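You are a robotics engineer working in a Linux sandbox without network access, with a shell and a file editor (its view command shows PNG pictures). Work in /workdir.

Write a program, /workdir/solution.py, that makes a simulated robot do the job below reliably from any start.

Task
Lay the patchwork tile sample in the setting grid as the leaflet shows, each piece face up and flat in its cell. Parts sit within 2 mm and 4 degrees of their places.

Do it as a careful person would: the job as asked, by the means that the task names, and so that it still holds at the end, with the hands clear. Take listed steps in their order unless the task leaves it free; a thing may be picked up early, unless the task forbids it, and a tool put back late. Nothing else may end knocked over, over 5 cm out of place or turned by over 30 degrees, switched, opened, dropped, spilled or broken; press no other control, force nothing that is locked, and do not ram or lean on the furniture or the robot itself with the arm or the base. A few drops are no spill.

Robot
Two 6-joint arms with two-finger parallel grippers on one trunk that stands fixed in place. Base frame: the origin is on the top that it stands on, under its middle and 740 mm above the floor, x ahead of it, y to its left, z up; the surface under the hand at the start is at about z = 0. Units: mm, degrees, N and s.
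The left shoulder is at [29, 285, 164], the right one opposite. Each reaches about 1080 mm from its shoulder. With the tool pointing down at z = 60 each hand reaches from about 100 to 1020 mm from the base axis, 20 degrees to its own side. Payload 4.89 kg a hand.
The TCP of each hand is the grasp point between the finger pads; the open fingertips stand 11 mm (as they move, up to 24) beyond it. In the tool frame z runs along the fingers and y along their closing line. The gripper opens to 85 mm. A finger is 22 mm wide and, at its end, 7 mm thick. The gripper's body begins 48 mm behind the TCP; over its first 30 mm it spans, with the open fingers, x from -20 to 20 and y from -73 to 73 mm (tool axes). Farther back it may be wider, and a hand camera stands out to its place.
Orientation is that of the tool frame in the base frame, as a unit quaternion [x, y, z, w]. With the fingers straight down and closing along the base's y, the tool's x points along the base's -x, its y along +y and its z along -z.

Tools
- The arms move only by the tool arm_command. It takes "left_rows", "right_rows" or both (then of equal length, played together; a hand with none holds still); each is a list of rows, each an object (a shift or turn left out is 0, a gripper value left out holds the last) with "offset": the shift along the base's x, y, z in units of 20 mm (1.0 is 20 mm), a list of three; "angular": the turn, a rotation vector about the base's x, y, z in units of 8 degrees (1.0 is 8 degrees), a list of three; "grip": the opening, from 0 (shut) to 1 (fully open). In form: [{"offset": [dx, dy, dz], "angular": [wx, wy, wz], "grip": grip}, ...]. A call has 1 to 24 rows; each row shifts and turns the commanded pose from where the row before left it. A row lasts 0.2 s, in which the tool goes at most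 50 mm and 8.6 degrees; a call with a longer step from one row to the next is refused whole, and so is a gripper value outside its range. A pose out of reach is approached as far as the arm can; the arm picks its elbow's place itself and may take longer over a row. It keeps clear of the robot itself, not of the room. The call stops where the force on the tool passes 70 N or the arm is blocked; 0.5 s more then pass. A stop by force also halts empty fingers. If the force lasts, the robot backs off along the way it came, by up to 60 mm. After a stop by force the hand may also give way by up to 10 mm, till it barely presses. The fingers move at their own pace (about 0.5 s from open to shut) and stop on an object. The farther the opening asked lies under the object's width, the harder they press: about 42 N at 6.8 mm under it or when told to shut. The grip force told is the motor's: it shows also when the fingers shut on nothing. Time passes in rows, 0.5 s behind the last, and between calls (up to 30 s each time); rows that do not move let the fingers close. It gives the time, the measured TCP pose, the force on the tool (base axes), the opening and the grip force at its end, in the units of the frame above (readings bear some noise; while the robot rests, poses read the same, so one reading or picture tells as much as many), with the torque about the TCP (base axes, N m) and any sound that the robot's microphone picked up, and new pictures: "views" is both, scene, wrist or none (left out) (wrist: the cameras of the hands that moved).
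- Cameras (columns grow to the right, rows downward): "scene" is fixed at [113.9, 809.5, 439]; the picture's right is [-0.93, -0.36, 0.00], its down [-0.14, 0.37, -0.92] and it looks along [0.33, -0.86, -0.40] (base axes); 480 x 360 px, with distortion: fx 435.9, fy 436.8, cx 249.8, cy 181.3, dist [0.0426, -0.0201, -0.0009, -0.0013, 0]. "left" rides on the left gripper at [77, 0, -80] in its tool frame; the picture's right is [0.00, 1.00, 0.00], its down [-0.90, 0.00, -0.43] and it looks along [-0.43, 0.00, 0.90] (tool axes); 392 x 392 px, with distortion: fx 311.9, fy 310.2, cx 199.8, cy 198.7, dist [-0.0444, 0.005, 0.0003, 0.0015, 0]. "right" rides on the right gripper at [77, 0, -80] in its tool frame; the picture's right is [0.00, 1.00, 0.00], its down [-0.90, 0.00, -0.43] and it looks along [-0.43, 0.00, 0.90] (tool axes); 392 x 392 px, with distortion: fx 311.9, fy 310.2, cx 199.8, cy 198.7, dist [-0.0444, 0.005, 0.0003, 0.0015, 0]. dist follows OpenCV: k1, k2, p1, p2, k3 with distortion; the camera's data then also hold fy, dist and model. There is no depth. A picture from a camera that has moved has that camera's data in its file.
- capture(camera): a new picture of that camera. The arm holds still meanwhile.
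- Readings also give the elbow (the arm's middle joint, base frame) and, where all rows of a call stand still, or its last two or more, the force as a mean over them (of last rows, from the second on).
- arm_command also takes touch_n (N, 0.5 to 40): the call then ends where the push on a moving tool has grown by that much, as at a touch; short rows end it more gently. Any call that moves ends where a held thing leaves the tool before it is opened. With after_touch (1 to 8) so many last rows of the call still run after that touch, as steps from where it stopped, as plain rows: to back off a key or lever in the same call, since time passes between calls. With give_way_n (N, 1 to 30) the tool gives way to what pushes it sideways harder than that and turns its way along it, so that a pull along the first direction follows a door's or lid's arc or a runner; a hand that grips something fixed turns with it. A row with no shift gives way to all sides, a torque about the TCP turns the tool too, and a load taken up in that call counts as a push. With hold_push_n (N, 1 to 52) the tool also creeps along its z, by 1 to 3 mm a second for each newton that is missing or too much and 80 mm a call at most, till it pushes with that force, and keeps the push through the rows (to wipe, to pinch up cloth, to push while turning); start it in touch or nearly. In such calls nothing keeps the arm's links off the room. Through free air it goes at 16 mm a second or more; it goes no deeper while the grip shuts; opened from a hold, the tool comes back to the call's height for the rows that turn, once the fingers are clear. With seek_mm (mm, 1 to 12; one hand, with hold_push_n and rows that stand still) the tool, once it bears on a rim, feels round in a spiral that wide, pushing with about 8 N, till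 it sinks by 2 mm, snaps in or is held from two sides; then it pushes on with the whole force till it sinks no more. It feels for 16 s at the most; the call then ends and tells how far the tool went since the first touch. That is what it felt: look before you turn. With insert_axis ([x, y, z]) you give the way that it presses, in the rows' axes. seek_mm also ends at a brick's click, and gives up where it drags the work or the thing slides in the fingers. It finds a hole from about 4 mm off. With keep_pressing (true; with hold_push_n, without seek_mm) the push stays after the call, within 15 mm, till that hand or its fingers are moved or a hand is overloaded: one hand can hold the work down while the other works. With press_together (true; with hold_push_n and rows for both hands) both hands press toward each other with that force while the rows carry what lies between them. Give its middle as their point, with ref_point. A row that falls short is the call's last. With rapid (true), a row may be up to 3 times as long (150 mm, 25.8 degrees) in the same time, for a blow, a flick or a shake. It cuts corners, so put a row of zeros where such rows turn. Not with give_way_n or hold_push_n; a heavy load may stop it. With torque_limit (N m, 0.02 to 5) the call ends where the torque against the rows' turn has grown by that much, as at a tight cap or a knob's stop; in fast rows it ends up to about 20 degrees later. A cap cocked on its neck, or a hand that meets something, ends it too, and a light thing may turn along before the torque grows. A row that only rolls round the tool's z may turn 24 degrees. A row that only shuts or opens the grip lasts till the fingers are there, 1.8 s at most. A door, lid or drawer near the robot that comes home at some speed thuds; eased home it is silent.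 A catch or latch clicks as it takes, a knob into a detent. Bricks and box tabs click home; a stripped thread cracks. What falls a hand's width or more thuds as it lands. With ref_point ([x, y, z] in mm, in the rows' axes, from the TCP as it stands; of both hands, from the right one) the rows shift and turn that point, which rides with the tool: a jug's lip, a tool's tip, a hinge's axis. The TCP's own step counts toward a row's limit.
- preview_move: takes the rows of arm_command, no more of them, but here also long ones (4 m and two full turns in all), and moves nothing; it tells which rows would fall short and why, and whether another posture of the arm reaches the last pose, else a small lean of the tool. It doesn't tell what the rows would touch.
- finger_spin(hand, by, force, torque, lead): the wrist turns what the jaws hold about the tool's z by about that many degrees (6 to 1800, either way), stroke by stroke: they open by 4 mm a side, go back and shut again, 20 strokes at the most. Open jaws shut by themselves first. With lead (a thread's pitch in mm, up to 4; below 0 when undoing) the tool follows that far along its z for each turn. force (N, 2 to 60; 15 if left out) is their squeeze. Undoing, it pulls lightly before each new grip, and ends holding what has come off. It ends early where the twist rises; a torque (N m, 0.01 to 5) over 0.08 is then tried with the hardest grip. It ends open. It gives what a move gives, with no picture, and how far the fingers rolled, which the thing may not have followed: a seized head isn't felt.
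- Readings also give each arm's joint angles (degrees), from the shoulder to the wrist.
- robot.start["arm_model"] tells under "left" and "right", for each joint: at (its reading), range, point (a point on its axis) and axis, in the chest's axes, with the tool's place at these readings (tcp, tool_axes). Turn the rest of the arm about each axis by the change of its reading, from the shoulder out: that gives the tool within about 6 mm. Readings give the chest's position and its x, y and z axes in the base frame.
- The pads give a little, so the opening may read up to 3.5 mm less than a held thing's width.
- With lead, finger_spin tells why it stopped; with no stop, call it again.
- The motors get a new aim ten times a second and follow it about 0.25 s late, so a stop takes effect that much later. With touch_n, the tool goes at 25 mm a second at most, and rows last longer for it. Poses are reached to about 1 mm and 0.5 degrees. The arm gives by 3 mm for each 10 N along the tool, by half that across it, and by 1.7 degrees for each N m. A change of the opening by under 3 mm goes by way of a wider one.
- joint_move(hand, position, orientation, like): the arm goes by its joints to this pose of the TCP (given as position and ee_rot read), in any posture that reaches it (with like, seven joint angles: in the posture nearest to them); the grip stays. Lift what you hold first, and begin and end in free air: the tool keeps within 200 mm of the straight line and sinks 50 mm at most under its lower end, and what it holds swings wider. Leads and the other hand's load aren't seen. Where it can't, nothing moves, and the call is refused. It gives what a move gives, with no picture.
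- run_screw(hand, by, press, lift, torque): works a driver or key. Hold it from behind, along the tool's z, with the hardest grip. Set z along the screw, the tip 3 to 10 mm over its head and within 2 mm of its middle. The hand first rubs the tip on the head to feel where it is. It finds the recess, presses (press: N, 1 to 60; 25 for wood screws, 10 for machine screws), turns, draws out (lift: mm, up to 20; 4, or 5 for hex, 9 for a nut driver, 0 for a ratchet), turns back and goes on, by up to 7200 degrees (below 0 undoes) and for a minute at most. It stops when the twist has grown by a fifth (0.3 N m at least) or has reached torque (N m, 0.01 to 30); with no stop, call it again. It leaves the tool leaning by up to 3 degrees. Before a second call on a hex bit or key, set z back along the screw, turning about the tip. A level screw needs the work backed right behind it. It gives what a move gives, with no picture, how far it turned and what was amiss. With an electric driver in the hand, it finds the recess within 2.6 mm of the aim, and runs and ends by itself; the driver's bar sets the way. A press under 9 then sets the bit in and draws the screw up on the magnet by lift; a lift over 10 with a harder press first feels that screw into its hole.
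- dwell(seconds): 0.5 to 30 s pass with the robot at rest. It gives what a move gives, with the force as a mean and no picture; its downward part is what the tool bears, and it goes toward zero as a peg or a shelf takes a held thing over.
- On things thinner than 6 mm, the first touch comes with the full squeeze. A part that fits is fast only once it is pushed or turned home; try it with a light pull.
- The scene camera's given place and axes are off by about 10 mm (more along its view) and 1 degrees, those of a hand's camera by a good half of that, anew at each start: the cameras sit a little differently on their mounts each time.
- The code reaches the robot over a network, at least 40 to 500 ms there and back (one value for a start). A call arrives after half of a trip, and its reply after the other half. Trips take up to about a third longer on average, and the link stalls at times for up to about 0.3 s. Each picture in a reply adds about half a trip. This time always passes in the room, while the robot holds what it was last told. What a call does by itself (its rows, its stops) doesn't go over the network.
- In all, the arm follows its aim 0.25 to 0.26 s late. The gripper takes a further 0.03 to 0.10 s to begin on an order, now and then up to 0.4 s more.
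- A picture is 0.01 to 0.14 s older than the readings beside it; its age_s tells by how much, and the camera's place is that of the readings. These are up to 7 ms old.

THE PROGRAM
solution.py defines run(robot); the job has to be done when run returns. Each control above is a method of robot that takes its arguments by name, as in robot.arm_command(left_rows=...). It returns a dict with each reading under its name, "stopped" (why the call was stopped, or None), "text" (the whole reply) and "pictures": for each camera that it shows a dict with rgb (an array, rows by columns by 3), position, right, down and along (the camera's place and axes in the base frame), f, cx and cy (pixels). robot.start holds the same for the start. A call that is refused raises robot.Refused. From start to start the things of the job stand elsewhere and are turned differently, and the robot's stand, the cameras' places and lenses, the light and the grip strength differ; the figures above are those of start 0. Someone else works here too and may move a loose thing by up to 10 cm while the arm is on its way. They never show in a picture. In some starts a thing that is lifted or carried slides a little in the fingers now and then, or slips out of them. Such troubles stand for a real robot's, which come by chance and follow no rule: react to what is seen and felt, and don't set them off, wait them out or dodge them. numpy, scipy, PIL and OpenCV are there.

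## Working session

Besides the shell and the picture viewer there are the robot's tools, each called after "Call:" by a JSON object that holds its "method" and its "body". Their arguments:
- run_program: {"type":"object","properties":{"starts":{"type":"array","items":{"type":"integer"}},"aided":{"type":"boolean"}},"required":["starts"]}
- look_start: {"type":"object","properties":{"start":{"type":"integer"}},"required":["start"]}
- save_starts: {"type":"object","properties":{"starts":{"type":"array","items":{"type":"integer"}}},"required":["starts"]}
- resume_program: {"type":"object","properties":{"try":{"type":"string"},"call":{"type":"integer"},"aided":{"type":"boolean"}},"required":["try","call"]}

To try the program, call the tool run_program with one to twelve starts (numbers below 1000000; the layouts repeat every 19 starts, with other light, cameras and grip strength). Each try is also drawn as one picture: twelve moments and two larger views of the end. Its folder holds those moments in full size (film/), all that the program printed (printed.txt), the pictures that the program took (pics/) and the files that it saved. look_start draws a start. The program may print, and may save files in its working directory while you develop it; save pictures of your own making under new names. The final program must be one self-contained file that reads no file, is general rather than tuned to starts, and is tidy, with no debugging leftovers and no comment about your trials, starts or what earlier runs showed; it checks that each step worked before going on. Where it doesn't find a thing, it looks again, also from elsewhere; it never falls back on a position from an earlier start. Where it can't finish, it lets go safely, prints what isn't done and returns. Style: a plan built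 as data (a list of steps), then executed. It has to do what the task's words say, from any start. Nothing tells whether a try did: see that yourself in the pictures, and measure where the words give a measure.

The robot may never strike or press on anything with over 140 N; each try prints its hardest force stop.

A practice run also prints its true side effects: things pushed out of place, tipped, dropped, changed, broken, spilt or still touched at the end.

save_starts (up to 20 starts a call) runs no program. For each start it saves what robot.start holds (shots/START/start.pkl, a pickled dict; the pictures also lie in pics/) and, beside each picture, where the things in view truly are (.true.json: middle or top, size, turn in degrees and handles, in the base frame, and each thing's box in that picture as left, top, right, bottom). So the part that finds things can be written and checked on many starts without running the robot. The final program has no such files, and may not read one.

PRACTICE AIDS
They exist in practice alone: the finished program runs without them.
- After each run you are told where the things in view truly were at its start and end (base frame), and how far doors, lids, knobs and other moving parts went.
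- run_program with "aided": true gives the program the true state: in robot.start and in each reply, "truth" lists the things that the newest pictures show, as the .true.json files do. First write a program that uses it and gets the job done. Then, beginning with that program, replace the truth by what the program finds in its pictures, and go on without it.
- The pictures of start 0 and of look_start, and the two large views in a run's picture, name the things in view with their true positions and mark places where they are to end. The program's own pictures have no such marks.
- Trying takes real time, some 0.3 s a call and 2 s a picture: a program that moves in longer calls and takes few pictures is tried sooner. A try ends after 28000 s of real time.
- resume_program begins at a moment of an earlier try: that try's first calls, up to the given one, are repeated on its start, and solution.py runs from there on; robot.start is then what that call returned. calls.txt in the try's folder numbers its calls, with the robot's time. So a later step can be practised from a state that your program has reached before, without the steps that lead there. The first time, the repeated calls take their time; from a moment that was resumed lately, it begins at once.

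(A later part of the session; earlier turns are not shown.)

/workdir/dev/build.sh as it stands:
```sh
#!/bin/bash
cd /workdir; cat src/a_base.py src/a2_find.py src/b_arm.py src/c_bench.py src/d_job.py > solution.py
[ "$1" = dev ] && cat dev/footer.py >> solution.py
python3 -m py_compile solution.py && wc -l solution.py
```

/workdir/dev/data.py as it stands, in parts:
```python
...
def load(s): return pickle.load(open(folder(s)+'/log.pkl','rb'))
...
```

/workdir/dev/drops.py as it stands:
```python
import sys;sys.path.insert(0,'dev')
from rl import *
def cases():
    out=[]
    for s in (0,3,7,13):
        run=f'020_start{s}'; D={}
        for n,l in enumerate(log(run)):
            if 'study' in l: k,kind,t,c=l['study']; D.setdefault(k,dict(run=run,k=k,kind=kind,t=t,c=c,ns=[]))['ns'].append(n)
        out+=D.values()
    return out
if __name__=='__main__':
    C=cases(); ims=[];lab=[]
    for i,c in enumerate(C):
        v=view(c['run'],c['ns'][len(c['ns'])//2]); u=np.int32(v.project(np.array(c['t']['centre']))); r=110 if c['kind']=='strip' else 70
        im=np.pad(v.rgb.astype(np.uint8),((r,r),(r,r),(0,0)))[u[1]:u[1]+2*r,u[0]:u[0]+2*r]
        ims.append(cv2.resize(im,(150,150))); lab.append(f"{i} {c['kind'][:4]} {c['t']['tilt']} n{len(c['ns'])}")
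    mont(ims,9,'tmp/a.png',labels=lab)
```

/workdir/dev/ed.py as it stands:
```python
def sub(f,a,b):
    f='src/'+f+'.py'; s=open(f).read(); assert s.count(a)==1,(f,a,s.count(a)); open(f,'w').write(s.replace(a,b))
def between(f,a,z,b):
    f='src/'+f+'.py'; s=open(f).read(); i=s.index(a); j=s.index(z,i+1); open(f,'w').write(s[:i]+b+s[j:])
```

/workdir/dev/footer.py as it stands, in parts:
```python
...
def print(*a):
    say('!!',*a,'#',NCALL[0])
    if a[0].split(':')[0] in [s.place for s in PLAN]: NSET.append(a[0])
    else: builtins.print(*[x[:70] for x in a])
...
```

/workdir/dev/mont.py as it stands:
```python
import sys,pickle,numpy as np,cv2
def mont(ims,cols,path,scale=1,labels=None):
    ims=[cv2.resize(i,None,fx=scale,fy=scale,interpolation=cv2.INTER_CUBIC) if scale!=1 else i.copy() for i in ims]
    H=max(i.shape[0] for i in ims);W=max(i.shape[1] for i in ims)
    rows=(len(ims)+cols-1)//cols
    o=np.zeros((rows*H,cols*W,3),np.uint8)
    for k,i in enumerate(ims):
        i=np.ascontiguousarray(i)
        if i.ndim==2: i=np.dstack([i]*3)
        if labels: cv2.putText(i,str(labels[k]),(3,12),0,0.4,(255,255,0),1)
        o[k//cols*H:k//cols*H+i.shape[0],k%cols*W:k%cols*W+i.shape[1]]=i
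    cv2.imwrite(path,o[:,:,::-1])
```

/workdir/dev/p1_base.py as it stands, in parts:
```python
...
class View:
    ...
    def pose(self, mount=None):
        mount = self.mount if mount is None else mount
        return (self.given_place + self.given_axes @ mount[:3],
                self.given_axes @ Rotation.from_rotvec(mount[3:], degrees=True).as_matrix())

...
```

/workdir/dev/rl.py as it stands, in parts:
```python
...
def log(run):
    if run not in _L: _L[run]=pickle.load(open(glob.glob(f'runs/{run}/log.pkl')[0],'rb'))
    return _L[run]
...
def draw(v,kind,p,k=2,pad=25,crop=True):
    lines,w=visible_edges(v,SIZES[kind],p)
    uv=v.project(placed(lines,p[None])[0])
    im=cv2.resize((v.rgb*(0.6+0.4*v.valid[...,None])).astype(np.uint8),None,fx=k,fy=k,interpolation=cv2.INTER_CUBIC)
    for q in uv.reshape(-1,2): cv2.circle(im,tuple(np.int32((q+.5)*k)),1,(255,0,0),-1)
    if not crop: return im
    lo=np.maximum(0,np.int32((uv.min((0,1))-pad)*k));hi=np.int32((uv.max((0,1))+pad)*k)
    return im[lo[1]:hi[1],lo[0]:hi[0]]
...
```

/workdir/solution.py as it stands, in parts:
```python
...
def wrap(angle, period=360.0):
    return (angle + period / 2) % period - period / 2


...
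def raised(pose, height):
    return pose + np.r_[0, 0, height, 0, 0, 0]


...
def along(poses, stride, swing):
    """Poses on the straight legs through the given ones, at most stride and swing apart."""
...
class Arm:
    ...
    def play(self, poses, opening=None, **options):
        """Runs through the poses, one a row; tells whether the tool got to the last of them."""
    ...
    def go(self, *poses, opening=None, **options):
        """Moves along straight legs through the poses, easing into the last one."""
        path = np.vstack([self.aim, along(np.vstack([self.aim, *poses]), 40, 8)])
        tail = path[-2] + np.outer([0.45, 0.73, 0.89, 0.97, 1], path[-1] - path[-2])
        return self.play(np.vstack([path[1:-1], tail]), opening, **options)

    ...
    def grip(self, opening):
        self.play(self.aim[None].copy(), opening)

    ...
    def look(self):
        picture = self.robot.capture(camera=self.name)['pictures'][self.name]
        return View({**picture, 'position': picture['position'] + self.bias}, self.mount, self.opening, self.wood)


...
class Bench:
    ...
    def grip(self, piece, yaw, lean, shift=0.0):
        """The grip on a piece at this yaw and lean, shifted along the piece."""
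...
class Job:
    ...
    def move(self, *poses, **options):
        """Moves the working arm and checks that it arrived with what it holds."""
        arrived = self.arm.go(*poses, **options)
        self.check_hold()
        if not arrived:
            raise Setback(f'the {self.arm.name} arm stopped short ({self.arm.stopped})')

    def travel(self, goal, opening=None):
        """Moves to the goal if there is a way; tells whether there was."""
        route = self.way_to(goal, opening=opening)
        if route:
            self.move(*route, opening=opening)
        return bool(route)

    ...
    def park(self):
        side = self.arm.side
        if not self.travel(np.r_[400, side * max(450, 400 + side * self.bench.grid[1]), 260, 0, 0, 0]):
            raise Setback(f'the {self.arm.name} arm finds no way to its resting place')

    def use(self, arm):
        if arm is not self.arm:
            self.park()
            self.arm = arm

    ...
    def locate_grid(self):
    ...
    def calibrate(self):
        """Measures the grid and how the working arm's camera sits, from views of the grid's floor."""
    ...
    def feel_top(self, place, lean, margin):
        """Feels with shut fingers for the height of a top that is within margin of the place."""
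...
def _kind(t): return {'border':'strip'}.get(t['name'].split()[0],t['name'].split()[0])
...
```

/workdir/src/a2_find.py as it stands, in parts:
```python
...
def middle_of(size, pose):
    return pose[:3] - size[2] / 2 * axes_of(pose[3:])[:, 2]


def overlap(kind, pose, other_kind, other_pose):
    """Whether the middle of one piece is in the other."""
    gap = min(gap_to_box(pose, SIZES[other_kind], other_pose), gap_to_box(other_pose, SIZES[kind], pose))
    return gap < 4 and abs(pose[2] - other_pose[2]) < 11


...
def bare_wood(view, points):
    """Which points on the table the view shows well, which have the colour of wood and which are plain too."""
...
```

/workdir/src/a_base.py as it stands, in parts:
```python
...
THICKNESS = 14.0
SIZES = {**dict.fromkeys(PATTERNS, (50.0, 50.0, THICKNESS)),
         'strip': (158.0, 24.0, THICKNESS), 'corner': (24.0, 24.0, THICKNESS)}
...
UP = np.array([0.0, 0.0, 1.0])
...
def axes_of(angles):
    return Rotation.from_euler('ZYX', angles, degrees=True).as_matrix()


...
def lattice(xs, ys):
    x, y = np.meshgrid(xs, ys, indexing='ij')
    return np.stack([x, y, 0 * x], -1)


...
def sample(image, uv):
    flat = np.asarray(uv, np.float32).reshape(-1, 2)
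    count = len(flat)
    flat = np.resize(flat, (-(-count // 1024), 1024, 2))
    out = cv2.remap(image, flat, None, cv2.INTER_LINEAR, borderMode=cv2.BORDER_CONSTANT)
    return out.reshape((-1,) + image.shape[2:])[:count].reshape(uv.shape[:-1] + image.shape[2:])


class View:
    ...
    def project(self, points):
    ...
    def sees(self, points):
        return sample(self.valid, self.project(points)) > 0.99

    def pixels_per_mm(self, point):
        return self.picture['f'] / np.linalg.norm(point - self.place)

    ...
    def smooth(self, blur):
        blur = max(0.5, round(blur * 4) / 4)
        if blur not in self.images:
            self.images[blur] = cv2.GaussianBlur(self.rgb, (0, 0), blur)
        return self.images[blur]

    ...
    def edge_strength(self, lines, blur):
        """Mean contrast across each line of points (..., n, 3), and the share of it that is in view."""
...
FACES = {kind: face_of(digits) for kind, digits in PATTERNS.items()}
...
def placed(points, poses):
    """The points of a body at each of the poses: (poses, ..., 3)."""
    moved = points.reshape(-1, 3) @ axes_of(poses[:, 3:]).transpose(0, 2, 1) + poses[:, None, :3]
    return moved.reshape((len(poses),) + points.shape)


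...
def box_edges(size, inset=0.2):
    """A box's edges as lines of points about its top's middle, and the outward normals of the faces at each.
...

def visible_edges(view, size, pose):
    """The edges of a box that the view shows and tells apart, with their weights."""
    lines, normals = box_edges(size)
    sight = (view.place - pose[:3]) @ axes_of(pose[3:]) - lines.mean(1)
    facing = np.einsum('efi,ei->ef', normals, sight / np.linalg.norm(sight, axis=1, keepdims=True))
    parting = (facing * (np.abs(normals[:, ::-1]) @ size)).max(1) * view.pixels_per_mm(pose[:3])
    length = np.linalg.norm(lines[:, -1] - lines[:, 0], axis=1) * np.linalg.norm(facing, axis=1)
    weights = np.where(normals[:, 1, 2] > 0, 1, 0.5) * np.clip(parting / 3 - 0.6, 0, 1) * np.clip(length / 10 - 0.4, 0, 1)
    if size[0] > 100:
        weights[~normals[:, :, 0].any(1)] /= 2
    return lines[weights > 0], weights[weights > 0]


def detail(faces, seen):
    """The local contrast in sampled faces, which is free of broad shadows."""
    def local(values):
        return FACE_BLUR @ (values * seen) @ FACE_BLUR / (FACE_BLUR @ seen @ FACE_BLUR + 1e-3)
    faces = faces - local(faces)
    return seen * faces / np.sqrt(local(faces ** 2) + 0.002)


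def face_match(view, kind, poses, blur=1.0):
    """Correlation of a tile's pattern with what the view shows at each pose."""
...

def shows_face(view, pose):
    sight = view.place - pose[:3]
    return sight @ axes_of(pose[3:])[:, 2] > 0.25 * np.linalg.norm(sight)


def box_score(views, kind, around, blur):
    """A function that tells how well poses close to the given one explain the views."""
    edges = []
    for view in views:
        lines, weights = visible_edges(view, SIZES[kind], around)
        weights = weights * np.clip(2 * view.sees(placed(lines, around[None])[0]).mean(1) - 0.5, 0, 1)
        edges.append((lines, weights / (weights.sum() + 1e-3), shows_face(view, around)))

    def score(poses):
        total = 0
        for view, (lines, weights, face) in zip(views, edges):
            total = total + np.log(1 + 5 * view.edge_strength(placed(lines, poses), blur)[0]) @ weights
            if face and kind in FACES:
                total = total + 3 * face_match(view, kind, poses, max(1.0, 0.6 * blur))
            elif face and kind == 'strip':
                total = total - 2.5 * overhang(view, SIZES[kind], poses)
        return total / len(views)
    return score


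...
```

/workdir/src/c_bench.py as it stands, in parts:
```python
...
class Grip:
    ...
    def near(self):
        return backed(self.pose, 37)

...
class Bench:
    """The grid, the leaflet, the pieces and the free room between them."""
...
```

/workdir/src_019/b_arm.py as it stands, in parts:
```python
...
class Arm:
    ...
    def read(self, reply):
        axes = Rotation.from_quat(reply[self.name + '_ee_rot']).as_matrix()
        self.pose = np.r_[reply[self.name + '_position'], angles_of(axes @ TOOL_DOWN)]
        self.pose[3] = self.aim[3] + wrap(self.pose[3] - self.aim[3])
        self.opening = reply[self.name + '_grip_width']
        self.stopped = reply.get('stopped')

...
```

View /workdir/tmp/a.png

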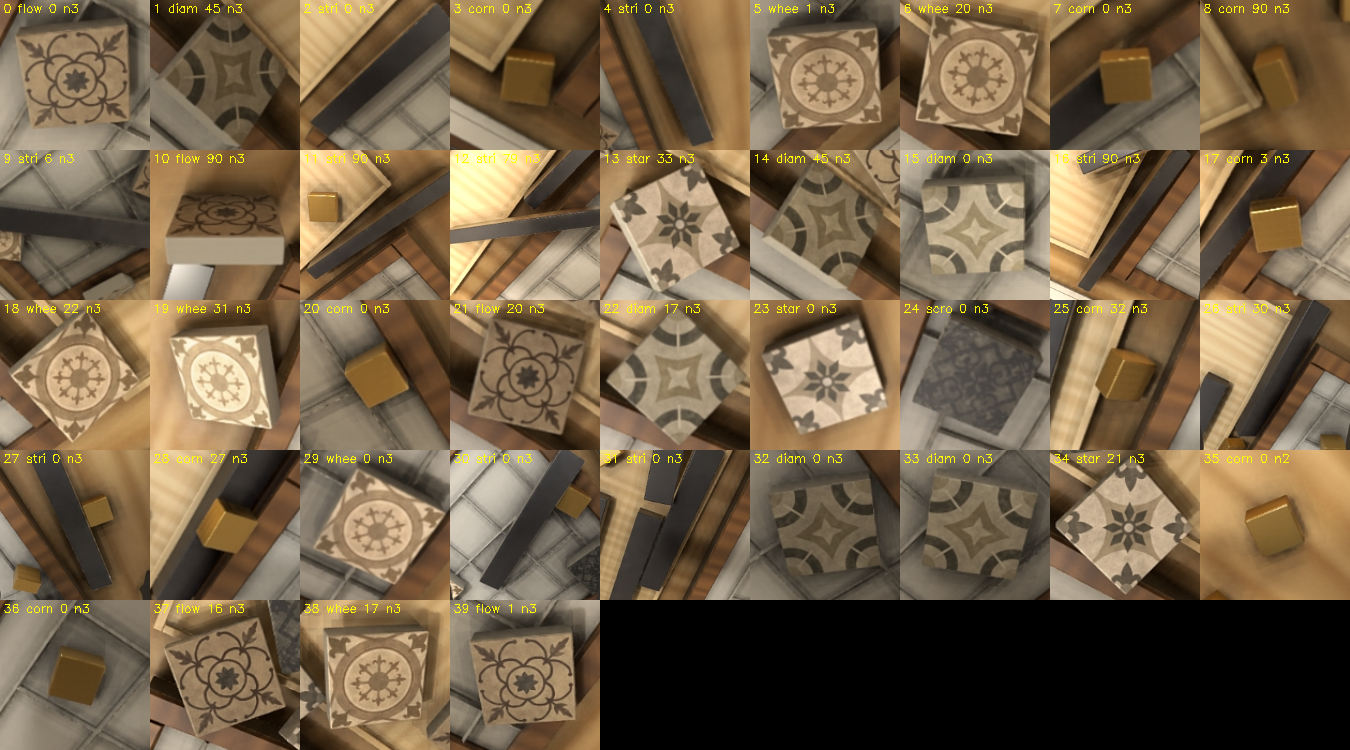

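```bash
cd /workdir && python3 - <<'E'
import sys,re;sys.path.insert(0,'dev')
from ed import *
between('a_base',"def visible_edges","def detail",'''def sights(view, points, poses):
    """Directions to the camera from the points of a body at each of the poses, in the body's axes."""
    sight = np.einsum('pi,pij->pj', view.place - poses[:, :3], axes_of(poses[:, 3:]))[:, None] - points
    return sight / np.linalg.norm(sight, axis=-1, keepdims=True)


def edge_weights(view, size, poses):
    """How well the view can show each edge of a box at each of the poses, and tell it from the others."""
    lines, normals = box_edges(size)
    facing = np.einsum('efi,pei->pef', normals, sights(view, lines.mean(1), poses))
    parting = (facing * (np.abs(normals[:, ::-1]) @ size)).max(-1) * view.pixels_per_mm(poses[0, :3])
    length = np.linalg.norm(lines[:, -1] - lines[:, 0], axis=1) * np.linalg.norm(facing, axis=-1)
    weights = np.clip(parting / 3 - 0.6, 0, 1) * np.clip(length / 10 - 0.4, 0, 1)
    weights[:, normals[:, 1, 2] <= 0] /= 2
    weights[:, ~normals[:, :, 0].any(1)] /= 2 if size[0] > 100 else 1
    return weights


''')
sub('a_base',"""        lines, weights = visible_edges(view, SIZES[kind], around)
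""","""        weights = edge_weights(view, SIZES[kind], around[None])[0]
        lines, weights = box_edges(SIZES[kind])[0][weights > 0], weights[weights > 0]
""")
between('a_base',"def shows_face","def box_score","")
sub('a_base',"""        edges.append((lines, weights / (weights.sum() + 1e-3), shows_face(view, around)))""",
"""        edges.append((lines, weights / (weights.sum() + 1e-3), sights(view, np.zeros(3), around[None])[0, 0, 2] > 0.25))""")
sub('a2_find',"def overlap(",'''@cache
def box_sides(size):
    """Points spread over each side of a box, about its top's middle, with the sides' normals and areas."""
    normals, half = np.vstack([np.eye(3), -np.eye(3)]), np.array(size) / 2
    spread = lattice(*[np.linspace(-1, 1, 4)] * 2).reshape(-1, 3)
    points = [np.roll(spread, 1 + side, axis=1) * (half - 2.5) + (normals[side] - UP) * half for side in range(6)]
    return np.array(points), normals, np.prod(size) / (np.abs(normals) @ size)


def evidence(views, kind, poses, blur):
    """How much speaks for a piece at each of the poses: edges, its pattern, and plain sides of its colour."""
    size, total = SIZES[kind], 0
    points, normals, areas = box_sides(size)
    lines, spots = placed(box_edges(size)[0], poses), placed(points, poses)
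    for view in views:
        strength, seen = view.edge_strength(lines, blur)
        weights = edge_weights(view, size, poses) * seen
        total += ((np.log(1 + 5 * strength) - P['base']) * weights).sum(1) / (weights.sum(1) + P['w0'])
        facing = (sights(view, points.mean(1), poses) * normals).sum(-1)
        shares = np.maximum(facing - 0.1, 0) * areas
        shares /= shares.sum(1, keepdims=True)
        uv = view.project(spots)
        colours, seen = np.log(sample(view.smooth(blur), uv) + 12), sample(view.valid, uv)
        usual = (colours * seen[..., None]).sum(2, keepdims=True) / (seen.sum(2)[..., None, None] + 1e-3)
        blueness = colours[..., 2] - colours[..., 0] - view.wood[0]
        flaws = np.abs(colours - usual).mean(-1) * P['un'] + P['col'] * np.clip(blueness - 0.02 if kind == 'corner' else 0.2 - blueness, 0, 0.25)
        if kind in FACES:
            shown = facing[:, 2] > 0.15
            flaws[:, 2] = 0
            total[shown] += 3 * shares[shown, 2] * (face_match(view, kind, poses[shown], max(1.0, 0.6 * blur)) - 0.2) if shown.any() else 0
        total -= ((flaws * seen).mean(2) * shares).sum(1)
    return total / len(views)


P = dict(base=1.0, w0=1.0, un=3.0, col=3.0)


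def posture(views, kind, place, ceiling):
    """The pose of a piece that lies near place in any attitude, its lowest point under ceiling, and the evidence."""
    random, long, count = np.random.default_rng(0), kind == 'strip', 8192
    yaws = random.normal(place[3], 4, count) if long else random.uniform(-180, 180, count)
    rolls = np.where(random.random(count) < 0.3, random.choice([0, 90, 180], count), random.uniform(-1, 1, count) * (90 if long else 100))
    angles = np.c_[yaws, random.normal(0, 4, count), rolls]
    heights = np.abs(axes_of(angles)[:, 2]) @ SIZES[kind] / 2 + random.uniform(0, ceiling, count)
    trials = np.c_[random.normal(place[:2], 8, (count, 2)), heights, angles][:, None]

    def posed(middles):
        return np.c_[middles[:, :3] + THICKNESS / 2 * axes_of(middles[:, 3:])[:, :, 2], middles[:, 3:]]

    for keep, reach in zip((512, 256, 128, 64, 48, 32, 16, 16, 8, 8, 8, 1), np.geomspace(4, 0.5, 12)):
        scores = evidence(views, kind, posed(trials.reshape(-1, 6)), np.clip(round(reach), 0.8, 3)).reshape(trials.shape[:2])
        order = np.argsort(-scores.max(1))[:keep]
        best = trials[order, scores[order].argmax(1)]
        steps = random.normal(0, 0.6 * reach, (keep, max(5, 1536 // keep), 6)) * ([1, 1, 1, 0.7, 1, 4] if long else [1, 1, 1, 3, 3, 3])
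        steps[:, 0] = 0
        trials = best[:, None] + steps
    return posed(best)[0], scores.max()


def overlap(''')
s=open('dev/rl.py').read().replace("    lines,w=visible_edges(v,SIZES[kind],p)\n","    lines=box_edges(SIZES[kind])[0][edge_weights(v,SIZES[kind],p[None])[0]>0]\n"); open('dev/rl.py','w').write(s)
E
cat > dev/t_post.py <<'E'
import sys,time;sys.path.insert(0,'dev')
from drops import *
from multiprocessing import Pool
C=cases()
for a in sys.argv[1:]:
    if '=' in a: k,v=a.split('='); P[k]=float(v)
sel=[int(a) for a in sys.argv[1:] if a.isdigit()] or range(len(C))
def one(i):
    c=C[i]; t=c['t']; vs=[view(c['run'],n) for n in c['ns']]; t0=time.time()
    rng=np.random.default_rng(i)
    place=np.r_[np.array(t['centre'])+np.r_[rng.normal(size=2)*5,0],t['yaw']+90+rng.normal()*3,0,0]
    p,e=posture(vs,c['kind'],place,33)
    m=middle_of(SIZES[c['kind']],p)-t['centre']; tilt=np.degrees(np.arccos(axes_of(p[3:])[2,2]))
    if c['kind'] not in FACES: tilt=min(tilt,180-tilt)
    bad=np.linalg.norm(m)>3.5 or abs(tilt-t['tilt'])>10
    return p,bad,f"{i} {c['kind']} {t['tilt']} got {tilt:.0f} miss {m.round(1)} ev {e:.2f} {time.time()-t0:.0f}s",e,np.linalg.norm(m)
with Pool(2) as pool: R=pool.map(one,sel,1)
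pickle.dump(dict(zip(sel,[r[0] for r in R])),open('tmp/post.pkl','wb'))
for r in R:
    if r[1]: print(r[2])
for kinds in (FACES,['strip'],['corner']):
    g=[r for r,i in zip(R,sel) if not r[1] and C[i]['kind'] in kinds]
    if g: print(list(kinds)[0],len(g),'ev',np.sort([r[3] for r in g])[[0,len(g)//2,-1]],'miss',np.mean([r[4] for r in g]).round(1),g[0][2].split()[-1])
E
export OMP_NUM_THREADS=1 OPENBLAS_NUM_THREADS=1; time python3 dev/t_post.py
```

```text
12 strip 79 got 90 miss [-20.3  -7.2 -15.8] ev -0.43 7s
16 strip 90 got 78 miss [-0.7  2.   1.1] ev 0.23 8s
star 21 ev [0.83 2.74 3.  ] miss 0.6 15s
strip 8 ev [0.17 0.25 0.39] miss 0.6 8s
corner 9 ev [0.38 0.68 0.84] miss 0.7 6s
real	3m30.083s
user	5m59.783s
sys	0m36.758s
```

```bash
cd /workdir && export OMP_NUM_THREADS=1 OPENBLAS_NUM_THREADS=1; cat > dev/v_post.py <<'E'
import sys;sys.path.insert(0,'dev')
from drops import *
C=cases(); R=pickle.load(open('tmp/post.pkl','rb')); ims=[]
for i in map(int,sys.argv[1:]):
    c=C[i]; print(c['t'],R[i])
    for n in c['ns']: ims.append(draw(view(c['run'],n),c['kind'],R[i],1,crop=False))
mont(ims,3,'tmp/a.png')
E
python3 dev/v_post.py 12 16
```

```text
{'name': 'border strip', 'centre': [337.0, -197.0, 31.0], 'size': [24.0, 158.0, 14.0], 'yaw': -90.0, 'tilt': 79, 'foot_top_z': [6.0, 56.0]} [ 316.39 -211.15   15.24   -2.88   -2.54   89.7 ]
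{'name': 'border strip', 'centre': [426.0, -192.0, 12.0], 'size': [24.0, 158.0, 14.0], 'yaw': -91.0, 'tilt': 90, 'foot_top_z': [0.0, 24.0]} [ 425.03 -196.86   11.71   -1.98    0.4   101.64]
```

View /workdir/tmp/a.png

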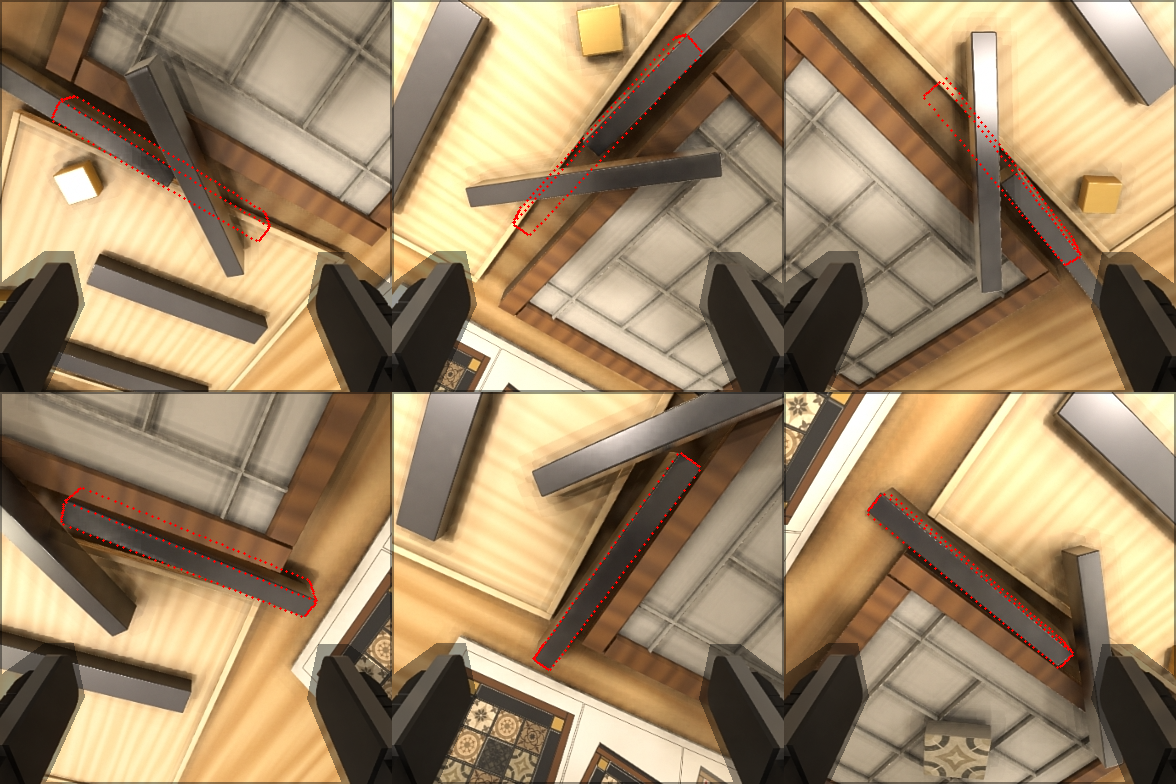

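```bash
cd /workdir && export OMP_NUM_THREADS=1 OPENBLAS_NUM_THREADS=1; python3 - <<'E'
import sys,re;sys.path.insert(0,'dev')
from ed import *
sub('a2_find',"""        flaws = np.abs(colours - usual).mean(-1) * P['un'] + P['col'] * np.clip(blueness - 0.02 if kind == 'corner' else 0.2 - blueness, 0, 0.25)
""","""        flaws = upward * np.clip(blueness - 0.02 if kind == 'corner' else 0.2 - blueness, 0, 0.25)
        flaws = P['col'] * flaws + P['un'] * np.abs(colours - usual).mean(-1)
""")
sub('a2_find',"""    for view in views:
        strength, seen = view.edge_strength(lines, blur)
""","""    upward = np.maximum(axes_of(poses[:, 3:])[:, 2] @ normals.T, 0)[..., None]
    for view in views:
        strength, seen = view.edge_strength(lines, blur)
""")
E
cat > dev/t_neg.py <<'E'
import sys,time;sys.path.insert(0,'dev')
from drops import *
from multiprocessing import Pool
C=cases()
def one(a):
    i,kind,off=a; c=C[i]; t=c['t']; vs=[view(c['run'],n) for n in c['ns']]
    place=np.r_[np.array(t['centre'])+np.r_[off,0],0,0,0]
    p,e=posture(vs,kind,place,33)
    return f"{i}:{c['kind'][:4]} as {kind} {off} ev {e:.2f} z {p[2]:.0f} roll {p[5]:.0f}"
T=[(i,'corner',(0,0)) for i in (0,10,13,24,2)]+[(i,'corner',(-45,0)) for i in (3,20,25,35,36,1,14)]+[(i,'strip',(0,0)) for i in (1,3,25,14,20,24,21)]+[(0,'star',(0,0)),(24,'wheel',(0,0)),(15,'scroll',(0,0)),(20,'scroll',(0,0)),(36,'flower',(0,0)),(25,'diamond',(0,0)),(35,'star',(0,0))]
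with Pool(2) as pool: print('\n'.join(pool.map(one,T,1)))
E
python3 dev/t_neg.py; python3 dev/t_post.py 2 3 4 7 8 9 10 11 16 17 20 25 26 27 28 30 31 35 36
```

```text
0:flow as corner (0, 0) ev -0.31 z 26 roll 84
10:flow as corner (0, 0) ev 0.00 z 40 roll 95
13:star as corner (0, 0) ev -0.35 z 24 roll 99
24:scro as corner (0, 0) ev -0.43 z 50 roll 89
2:stri as corner (0, 0) ev 0.02 z 50 roll -84
3:corn as corner (-45, 0) ev -0.18 z 5 roll 87
20:corn as corner (-45, 0) ev -0.00 z 28 roll -91
25:corn as corner (-45, 0) ev -0.02 z 31 roll -58
35:corn as corner (-45, 0) ev 0.00 z 13 roll -73
36:corn as corner (-45, 0) ev -0.19 z 22 roll -65
1:diam as corner (-45, 0) ev 0.18 z 32 roll -58
14:diam as corner (-45, 0) ev 0.01 z 14 roll 73
1:diam as strip (0, 0) ev 0.01 z 55 roll 59
3:corn as strip (0, 0) ev -0.49 z 54 roll 120
25:corn as strip (0, 0) ev -0.15 z 63 roll -85
14:diam as strip (0, 0) ev -0.03 z 38 roll 53
20:corn as strip (0, 0) ev -0.57 z 17 roll 159
24:scro as strip (0, 0) ev -0.52 z 27 roll 63
21:flow as strip (0, 0) ev -0.48 z 56 roll 70
0:flow as star (0, 0) ev 0.12 z 32 roll 5
24:scro as wheel (0, 0) ev 0.21 z 38 roll -0
15:diam as scroll (0, 0) ev 0.40 z 36 roll -4
20:corn as scroll (0, 0) ev 0.00 z 31 roll -5
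36:corn as flower (0, 0) ev 0.05 z 21 roll 15
25:corn as diamond (0, 0) ev 0.08 z 7 roll -6
35:corn as star (0, 0) ev 0.23 z 14 roll -14
star 1 ev [0.86 0.86 0.86] miss 0.6 13s
strip 9 ev [0.17 0.3  0.46] miss 0.6 9s
corner 9 ev [0.38 0.68 0.83] miss 0.7 4s
```

```bash
cd /workdir && export OMP_NUM_THREADS=1 OPENBLAS_NUM_THREADS=1; python3 - <<'E'
import sys,re;sys.path.insert(0,'dev')
from ed import *
between('a2_find',"def evidence(","def overlap(",'''def evidence(views, kind, poses, blur):
    """How much speaks for a piece at each of the poses: edges, its pattern, and plain sides of its colour."""
    size, total = SIZES[kind], np.zeros(len(poses))
    points, normals, areas = box_sides(size)
    lines, spots = placed(box_edges(size)[0], poses), placed(points, poses)
    upward = np.maximum(axes_of(poses[:, 3:])[:, 2] @ normals.T, 0)[..., None]
    for view in views:
        strength, seen = view.edge_strength(lines, blur)
        weights = edge_weights(view, size, poses) * seen
        total += ((np.log(1 + 5 * strength) - 1) * weights).sum(1) / (weights.sum(1) + 1)
        facing = (sights(view, points.mean(1), poses) * normals).sum(-1)
        shares = np.maximum(facing - 0.1, 0) * areas
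        shares /= shares.sum(1, keepdims=True) + 1
        uv = view.project(spots)
        colours, seen = np.log(sample(view.smooth(blur), uv) + 12), sample(view.valid, uv)
        usual = (colours * seen[..., None]).sum(2, keepdims=True) / (seen.sum(2)[..., None, None] + 1e-3)
        blueness = colours[..., 2] - colours[..., 0] - view.wood[0]
        flaws = upward * np.clip(blueness - 0.02 if kind == 'corner' else 0.2 - blueness, 0, 0.25)
        flaws += np.abs(colours - usual).mean(-1)
        shown = facing[:, 2] > 0.15
        if kind in FACES and shown.any():
            flaws[:, 2] = 0
            total[shown] += 3 * shares[shown, 2] * (face_match(view, kind, poses[shown], max(1.0, 0.6 * blur)) - 0.2)
        total -= 3 * ((flaws * seen).mean(2) * shares).sum(1)
    return total / len(views)


def posture(views, kind, near, ceiling):
    """The pose of a piece in any attitude close to near, its lowest point under ceiling; None if there is none.

    Many guesses at its middle and its angles are improved side by side, and the worse ones dropped each round.
    """
    def posed(guesses):
        return np.c_[guesses[:, :3] + THICKNESS / 2 * axes_of(guesses[:, 3:])[:, :, 2], guesses[:, 3:]]

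    random, long, count = np.random.default_rng(0), kind == 'strip', 8192
    yaws = random.normal(near[3], 4, count) if long else random.uniform(-180, 180, count)
    rolls = np.where(random.random(count) < 0.3, random.choice([0, 90, 180], count), random.uniform(-95, 95, count))
    angles = np.c_[yaws, random.normal(0, 4, count), rolls]
    heights = np.abs(axes_of(angles)[:, 2]) @ SIZES[kind] / 2 + random.uniform(0, ceiling, count)
    guesses = np.c_[random.normal(near[:2], 8, (count, 2)), heights, angles][:, None]
    for keep, reach in zip((512, 256, 128, 64, 48, 32, 16, 16, 8, 8, 8, 1), np.geomspace(4, 0.5, 12)):
        scores = evidence(views, kind, posed(guesses.reshape(-1, 6)), np.clip(round(reach), 0.8, 3))
        scores = scores.reshape(guesses.shape[:2])
        order = np.argsort(-scores.max(1))[:keep]
        best = guesses[order, scores[order].argmax(1)]
        steps = random.normal(0, 0.6 * reach, (keep, max(5, 1536 // keep), 6))
        steps[:, 0] = 0
        guesses = best[:, None] + steps * ([1, 1, 1, 0.7, 1, 4] if long else [1, 1, 1, 3, 3, 3])
    return posed(best)[0] if scores.max() > {'strip': 0.08, 'corner': 0.27}.get(kind, 0.5) else None


def changed(before, after, points):
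    """Which points of a lattice look different in two views from the same place, shadows aside."""
    first, second = (np.log(sample(view.smooth(1), view.project(points)) + 12) for view in (before, after))
    seen = before.sees(points) & after.sees(points)
    change = (second - first) * seen[..., None]
    broad = cv2.medianBlur(np.uint8(np.clip(128 + 200 * change, 0, 255)), 41)
    change -= (broad - np.float32(128)) / 200
    grey = change.mean(-1)
    return seen & (np.abs(grey) + 2 * np.linalg.norm(change - grey[..., None], axis=-1) > 0.2)


''')
E
cat > dev/t_chg.py <<'E'
import sys,time;sys.path.insert(0,'dev')
from drops import *
fl=Bench().floor; ims=[]
def ref(run,v,cam):
    L=log(run); n=min((n for n,l in enumerate(L[:32]) if l.get('cam')==cam and 'survey' in l['tag']),key=lambda n:np.linalg.norm(view(run,n).place-v.place)+100*np.linalg.norm(view(run,n).axes-v.axes))
    r=view(run,n); r.wood=v.wood; return r
if __name__=='__main__':
  for run,ks in (('020_start0',(3,8)),('020_start3',(1,6)),('020_start7',(4,7)),('020_start13',(3,10))):
    for n,l in enumerate(log(run)):
        if 'after' in l and l['after'][0] in ks and l['after'][2]==2*ks.index(l['after'][0]):
            v=view(run,n); r=ref(run,v,l['cam']); m=changed(r,v,fl); sh,_,bare=bare_wood(v,fl)
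            im=sample(v.rgb,v.project(fl)).astype(np.uint8); a=m&~bare&sh; im[a]=im[a]//2+np.uint8([127,0,0]); a=m&bare&sh; im[a]=im[a]//2+np.uint8([0,0,127]); im[~sh]//=3
            cy=int((v.place[1]+720)/3); ims.append(cv2.resize(im[:190,max(0,cy-110):max(0,cy-110)+220][::-1,::-1],None,fx=1.6,fy=1.6)); print(np.linalg.norm(r.place-v.place).round(1),end=' ')
  mont(ims,4,'tmp/a.png')
E
python3 dev/t_chg.py
```

```text
1.7 1.6 0.4 1.2 1.9 1.7 0.5 0.9 
```

View /workdir/tmp/a.png

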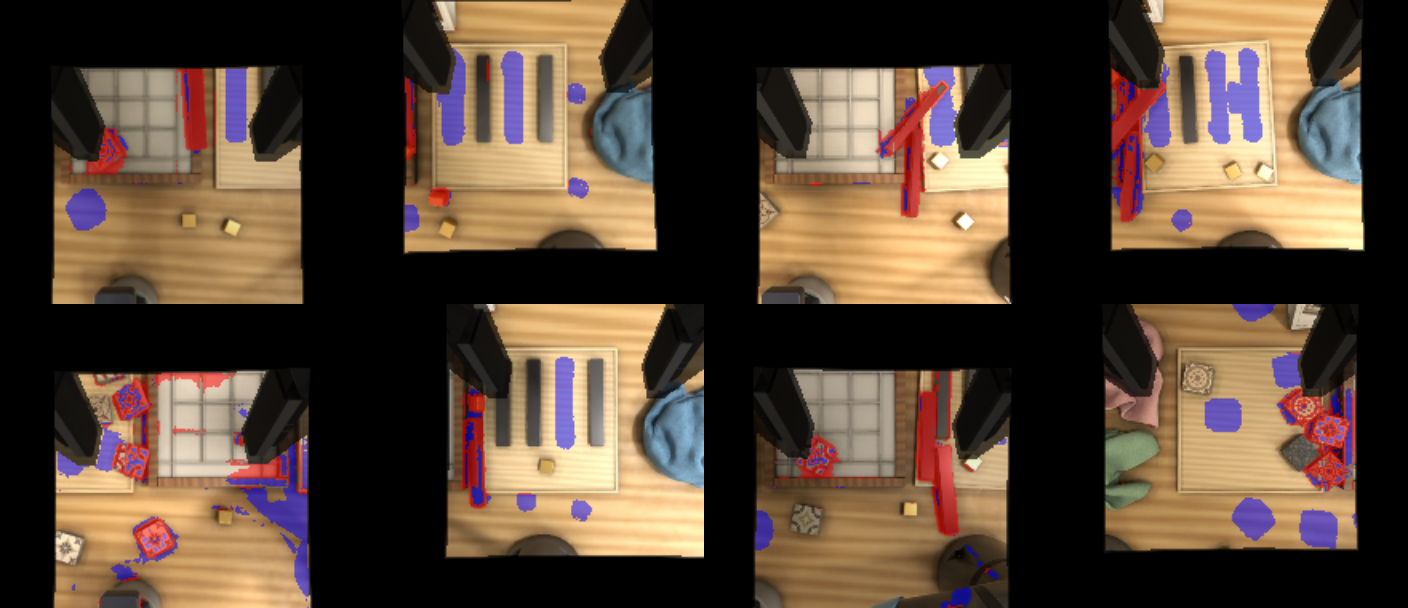

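```bash
cd /workdir && cat > dev/exp_drag.py <<'E'


def _run(robot):
    job=Job(robot); job.locate_grid(); b=job.bench; job.use(job.arms[1]); arm=job.arm; job.calibrate(); g=b.grid
    def strips():
        arm.look(); return [t for t in TRUTH if _kind(t)=='strip']
    def near(xy):
        t=min(strips(),key=lambda t:np.hypot(*(np.array(t['centre'][:2])-xy))); return t
    def show(tag,xy):
        t=near(np.array(xy)); builtins.print(tag,t['centre'],t['yaw'],t['tilt']); return np.array(t['centre'])
    def drag(c,d,f,yaw):
        job.travel(np.r_[c[:2],100,yaw,0,0]); job.feel_top(c+[0,0,7],0,9); a=arm.aim.copy()
        arm.play(np.vstack([a,a,a,along(np.array([a,a+np.r_[d,0,0,0,0]]),6,8)]),hold_push_n=f); arm.aim=arm.pose.copy()
        builtins.print('  finger went',(arm.pose-a)[:3],arm.stopped)
        job.move(raised(arm.aim,80),opening=85)
    def carry(xy,z,roll=0):
        job.travel(np.r_[380,g[1]-300,200,0,0,0],opening=85)
        t=min([t for t in strips() if t['centre'][1]<g[1]-180],key=lambda t:-t['centre'][1]); c=t['centre']; yaw=wrap(t['yaw']+90,180)
        job.travel(np.r_[c[:2],90,yaw,0,0],opening=37); arm.go(np.r_[c[:2],c[2]+19,yaw,0,0]); arm.grip(19); arm.go(raised(arm.aim,50))
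        arm.go(np.r_[xy,80,0,0,0],np.r_[xy,z,0,0,0]); arm.grip(29); arm.go(raised(arm.aim,100),opening=85)
    carry(g[:2]+[25,-95],52); c=show('cell',g[:2]+[25,-95]); drag(c,[-25,0],4,0); show(' after 4N',c[:2])
    carry(g[:2]+[10,-139],50); c=show('channel',g[:2]+[10,-139]); drag(c,[-50,0],4,0); c=show(' after 4N',c[:2]-[25,0])
    drag(c,[-50,0],10,0); c=show(' after 10N',c[:2]-[25,0])
    job.travel(np.r_[380,g[1]-300,200,0,0,0],opening=85)
    c=show('tray',g[:2]+[30,-370]); drag(c,[-30,0],6,0); c=show(' after 6N',c[:2]);drag(c,[0,20],6,90); c=show(' after 6N side',c[:2])
    job.park(); TRUTH[:]=[]
E
dev/build.sh dev && cat dev/exp_drag.py >> solution.py && python3 -m py_compile solution.py
```

```text
1400 solution.py
```

Call:
{"method": "run_program", "body": {"starts": [0,1], "aided": true}}

```text
start 0: the program ran to its end; ended at 145 s after 100 calls; force stops 0; side effects: none; picture: runs/021_start0/film.png
truly, at the start (base frame, mm): star tile middle [350.0, 285.0, 13.0], turned -92.0 degrees; flower tile middle [148.0, 196.0, 7.0], turned -132.0 degrees; diamond tile middle [431.0, 247.0, 13.0], turned 49.0 degrees; diamond tile middle [350.0, 203.0, 13.0], turned -92.0 degrees; scroll tile middle [265.0, 307.0, 13.0], turned -151.0 degrees; wheel tile middle [268.0, 203.0, 13.0], turned -88.0 degrees; flower tile middle [172.0, 84.0, 7.0], turned -153.0 degrees; wheel tile middle [621.0, 331.0, 7.0], turned -84.0 degrees; star tile middle [350.0, 367.0, 13.0], turned -88.0 degrees; border strip middle [382.0, -199.0, 13.0], turned -90.0 degrees; corner piece middle [212.0, -433.0, 7.0], turned -32.0 degrees; border strip middle [382.0, -256.0, 13.0], turned -90.0 degrees; corner piece middle [393.0, -431.0, 7.0], turned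 175.0 degrees; border strip middle [382.0, -313.0, 13.0], turned -90.0 degrees; corner piece middle [156.0, -109.0, 7.0], turned -1.0 degrees; border strip middle [382.0, -370.0, 13.0], turned -90.0 degrees
truly, at the end (base frame, mm): star tile middle [350.0, 285.0, 13.0], turned -92.0 degrees; flower tile middle [148.0, 196.0, 7.0], turned -132.0 degrees; diamond tile middle [431.0, 247.0, 13.0], turned 49.0 degrees; diamond tile middle [350.0, 203.0, 13.0], turned -92.0 degrees; scroll tile middle [265.0, 307.0, 13.0], turned -151.0 degrees; wheel tile middle [268.0, 203.0, 13.0], turned -88.0 degrees; flower tile middle [172.0, 84.0, 7.0], turned -153.0 degrees; wheel tile middle [621.0, 331.0, 7.0], turned -84.0 degrees; star tile middle [350.0, 367.0, 13.0], turned -88.0 degrees; border strip middle [356.0, -100.0, 27.0], turned -90.0 degrees; corner piece middle [212.0, -433.0, 7.0], turned -32.0 degrees; corner piece middle [393.0, -431.0, 7.0], turned 175.0 degrees; border strip middle [382.0, -313.0, 13.0], turned -90.0 degrees; corner piece middle [156.0, -109.0, 7.0], turned -1.0 degrees; border strip middle [353.0, -352.0, 13.0], turned -88.0 degrees; corner piece middle [143.0, -189.0, 7.0], turned -25.0 degrees
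cell [374.0, -100.0, 28.0] -90.0 2
  finger went [-24.4   0.1  -0.6] None
 after 4N [356.0, -100.0, 27.0] -90.0 2
channel [361.0, -144.0, 7.0] -90.0 0
  finger went [-50.4   0.6  -0.2] None
 after 4N [317.0, -144.0, 7.0] -90.0 0
  finger went [-49.1  -0.5   0.2] None
 after 10N [268.0, -144.0, 7.0] -90.0 0
tray [382.0, -370.0, 13.0] -90.0 0
  finger went [-29.1  -0.2  -0.1] None
 after 6N [353.0, -371.0, 13.0] -90.0 0
  finger went [ 0.  19.1  0. ] None
 after 6N side [353.0, -352.0, 13.0] -88.0 0
0 setbacks

start 1: the program ran to its end; ended at 148 s after 100 calls; force stops 0; side effects: none; picture: runs/021_start1/film.png
truly, at the start (base frame, mm): star tile middle [167.0, 77.0, 7.0], turned 32.0 degrees; flower tile middle [256.0, 325.0, 13.0], turned -85.0 degrees; diamond tile middle [628.0, 353.0, 7.0], turned -13.0 degrees; diamond tile middle [662.0, 458.0, 7.0], turned 154.0 degrees; scroll tile middle [264.0, 418.0, 13.0], turned -17.0 degrees; wheel tile middle [164.0, 301.0, 7.0], turned -91.0 degrees; flower tile middle [149.0, 223.0, 7.0], turned -142.0 degrees; wheel tile middle [412.0, 417.0, 13.0], turned 10.0 degrees; star tile middle [342.0, 270.0, 13.0], turned -37.0 degrees; border strip middle [382.0, -150.0, 13.0], turned -90.0 degrees; corner piece middle [171.0, -143.0, 7.0], turned 154.0 degrees; border strip middle [382.0, -207.0, 13.0], turned -90.0 degrees; corner piece middle [113.0, -200.0, 7.0], turned 174.0 degrees; border strip middle [382.0, -264.0, 13.0], turned -90.0 degrees; corner piece middle [268.0, -330.0, 13.0], turned -105.0 degrees; border strip middle [382.0, -321.0, 13.0], turned -90.0 degrees
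truly, at the end (base frame, mm): star tile middle [167.0, 77.0, 7.0], turned 32.0 degrees; flower tile middle [256.0, 325.0, 13.0], turned -85.0 degrees; diamond tile middle [662.0, 458.0, 7.0], turned 154.0 degrees; scroll tile middle [264.0, 418.0, 13.0], turned -17.0 degrees; flower tile middle [149.0, 223.0, 7.0], turned -142.0 degrees; wheel tile middle [412.0, 417.0, 13.0], turned 10.0 degrees; star tile middle [342.0, 270.0, 13.0], turned -37.0 degrees; border strip middle [349.0, -50.0, 25.0], turned -90.0 degrees; corner piece middle [171.0, -143.0, 7.0], turned 154.0 degrees; border strip middle [266.0, -93.0, 7.0], turned -90.0 degrees; corner piece middle [113.0, -200.0, 7.0], turned 174.0 degrees; border strip middle [382.0, -263.0, 13.0], turned -90.0 degrees; corner piece middle [262.0, -331.0, 13.0], turned -96.0 degrees; border strip middle [355.0, -304.0, 13.0], turned -93.0 degrees; corner piece middle [202.0, -309.0, 7.0], turned -1.0 degrees; blue pyjama top middle [324.0, -500.0, 29.0]
cell [375.0, -51.0, 28.0] -91.0 2
  finger went [-25.2  -0.2  -2.3] None
 after 4N [350.0, -50.0, 25.0] -90.0 0
channel [359.0, -94.0, 7.0] -90.0 0
  finger went [-50.3   0.    0. ] None
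 after 4N [315.0, -93.0, 7.0] -90.0 0
  finger went [-49.    0.8  -0.2] None
 after 10N [266.0, -93.0, 7.0] -90.0 0
tray [382.0, -320.0, 13.0] -90.0 0
  finger went [-27.6   0.2   0.2] None
 after 6N [354.0, -320.0, 13.0] -90.0 0
  finger went [ 0.4 19.1  0.3] None
 after 6N side [355.0, -304.0, 13.0] -93.0 0
0 setbacks
```

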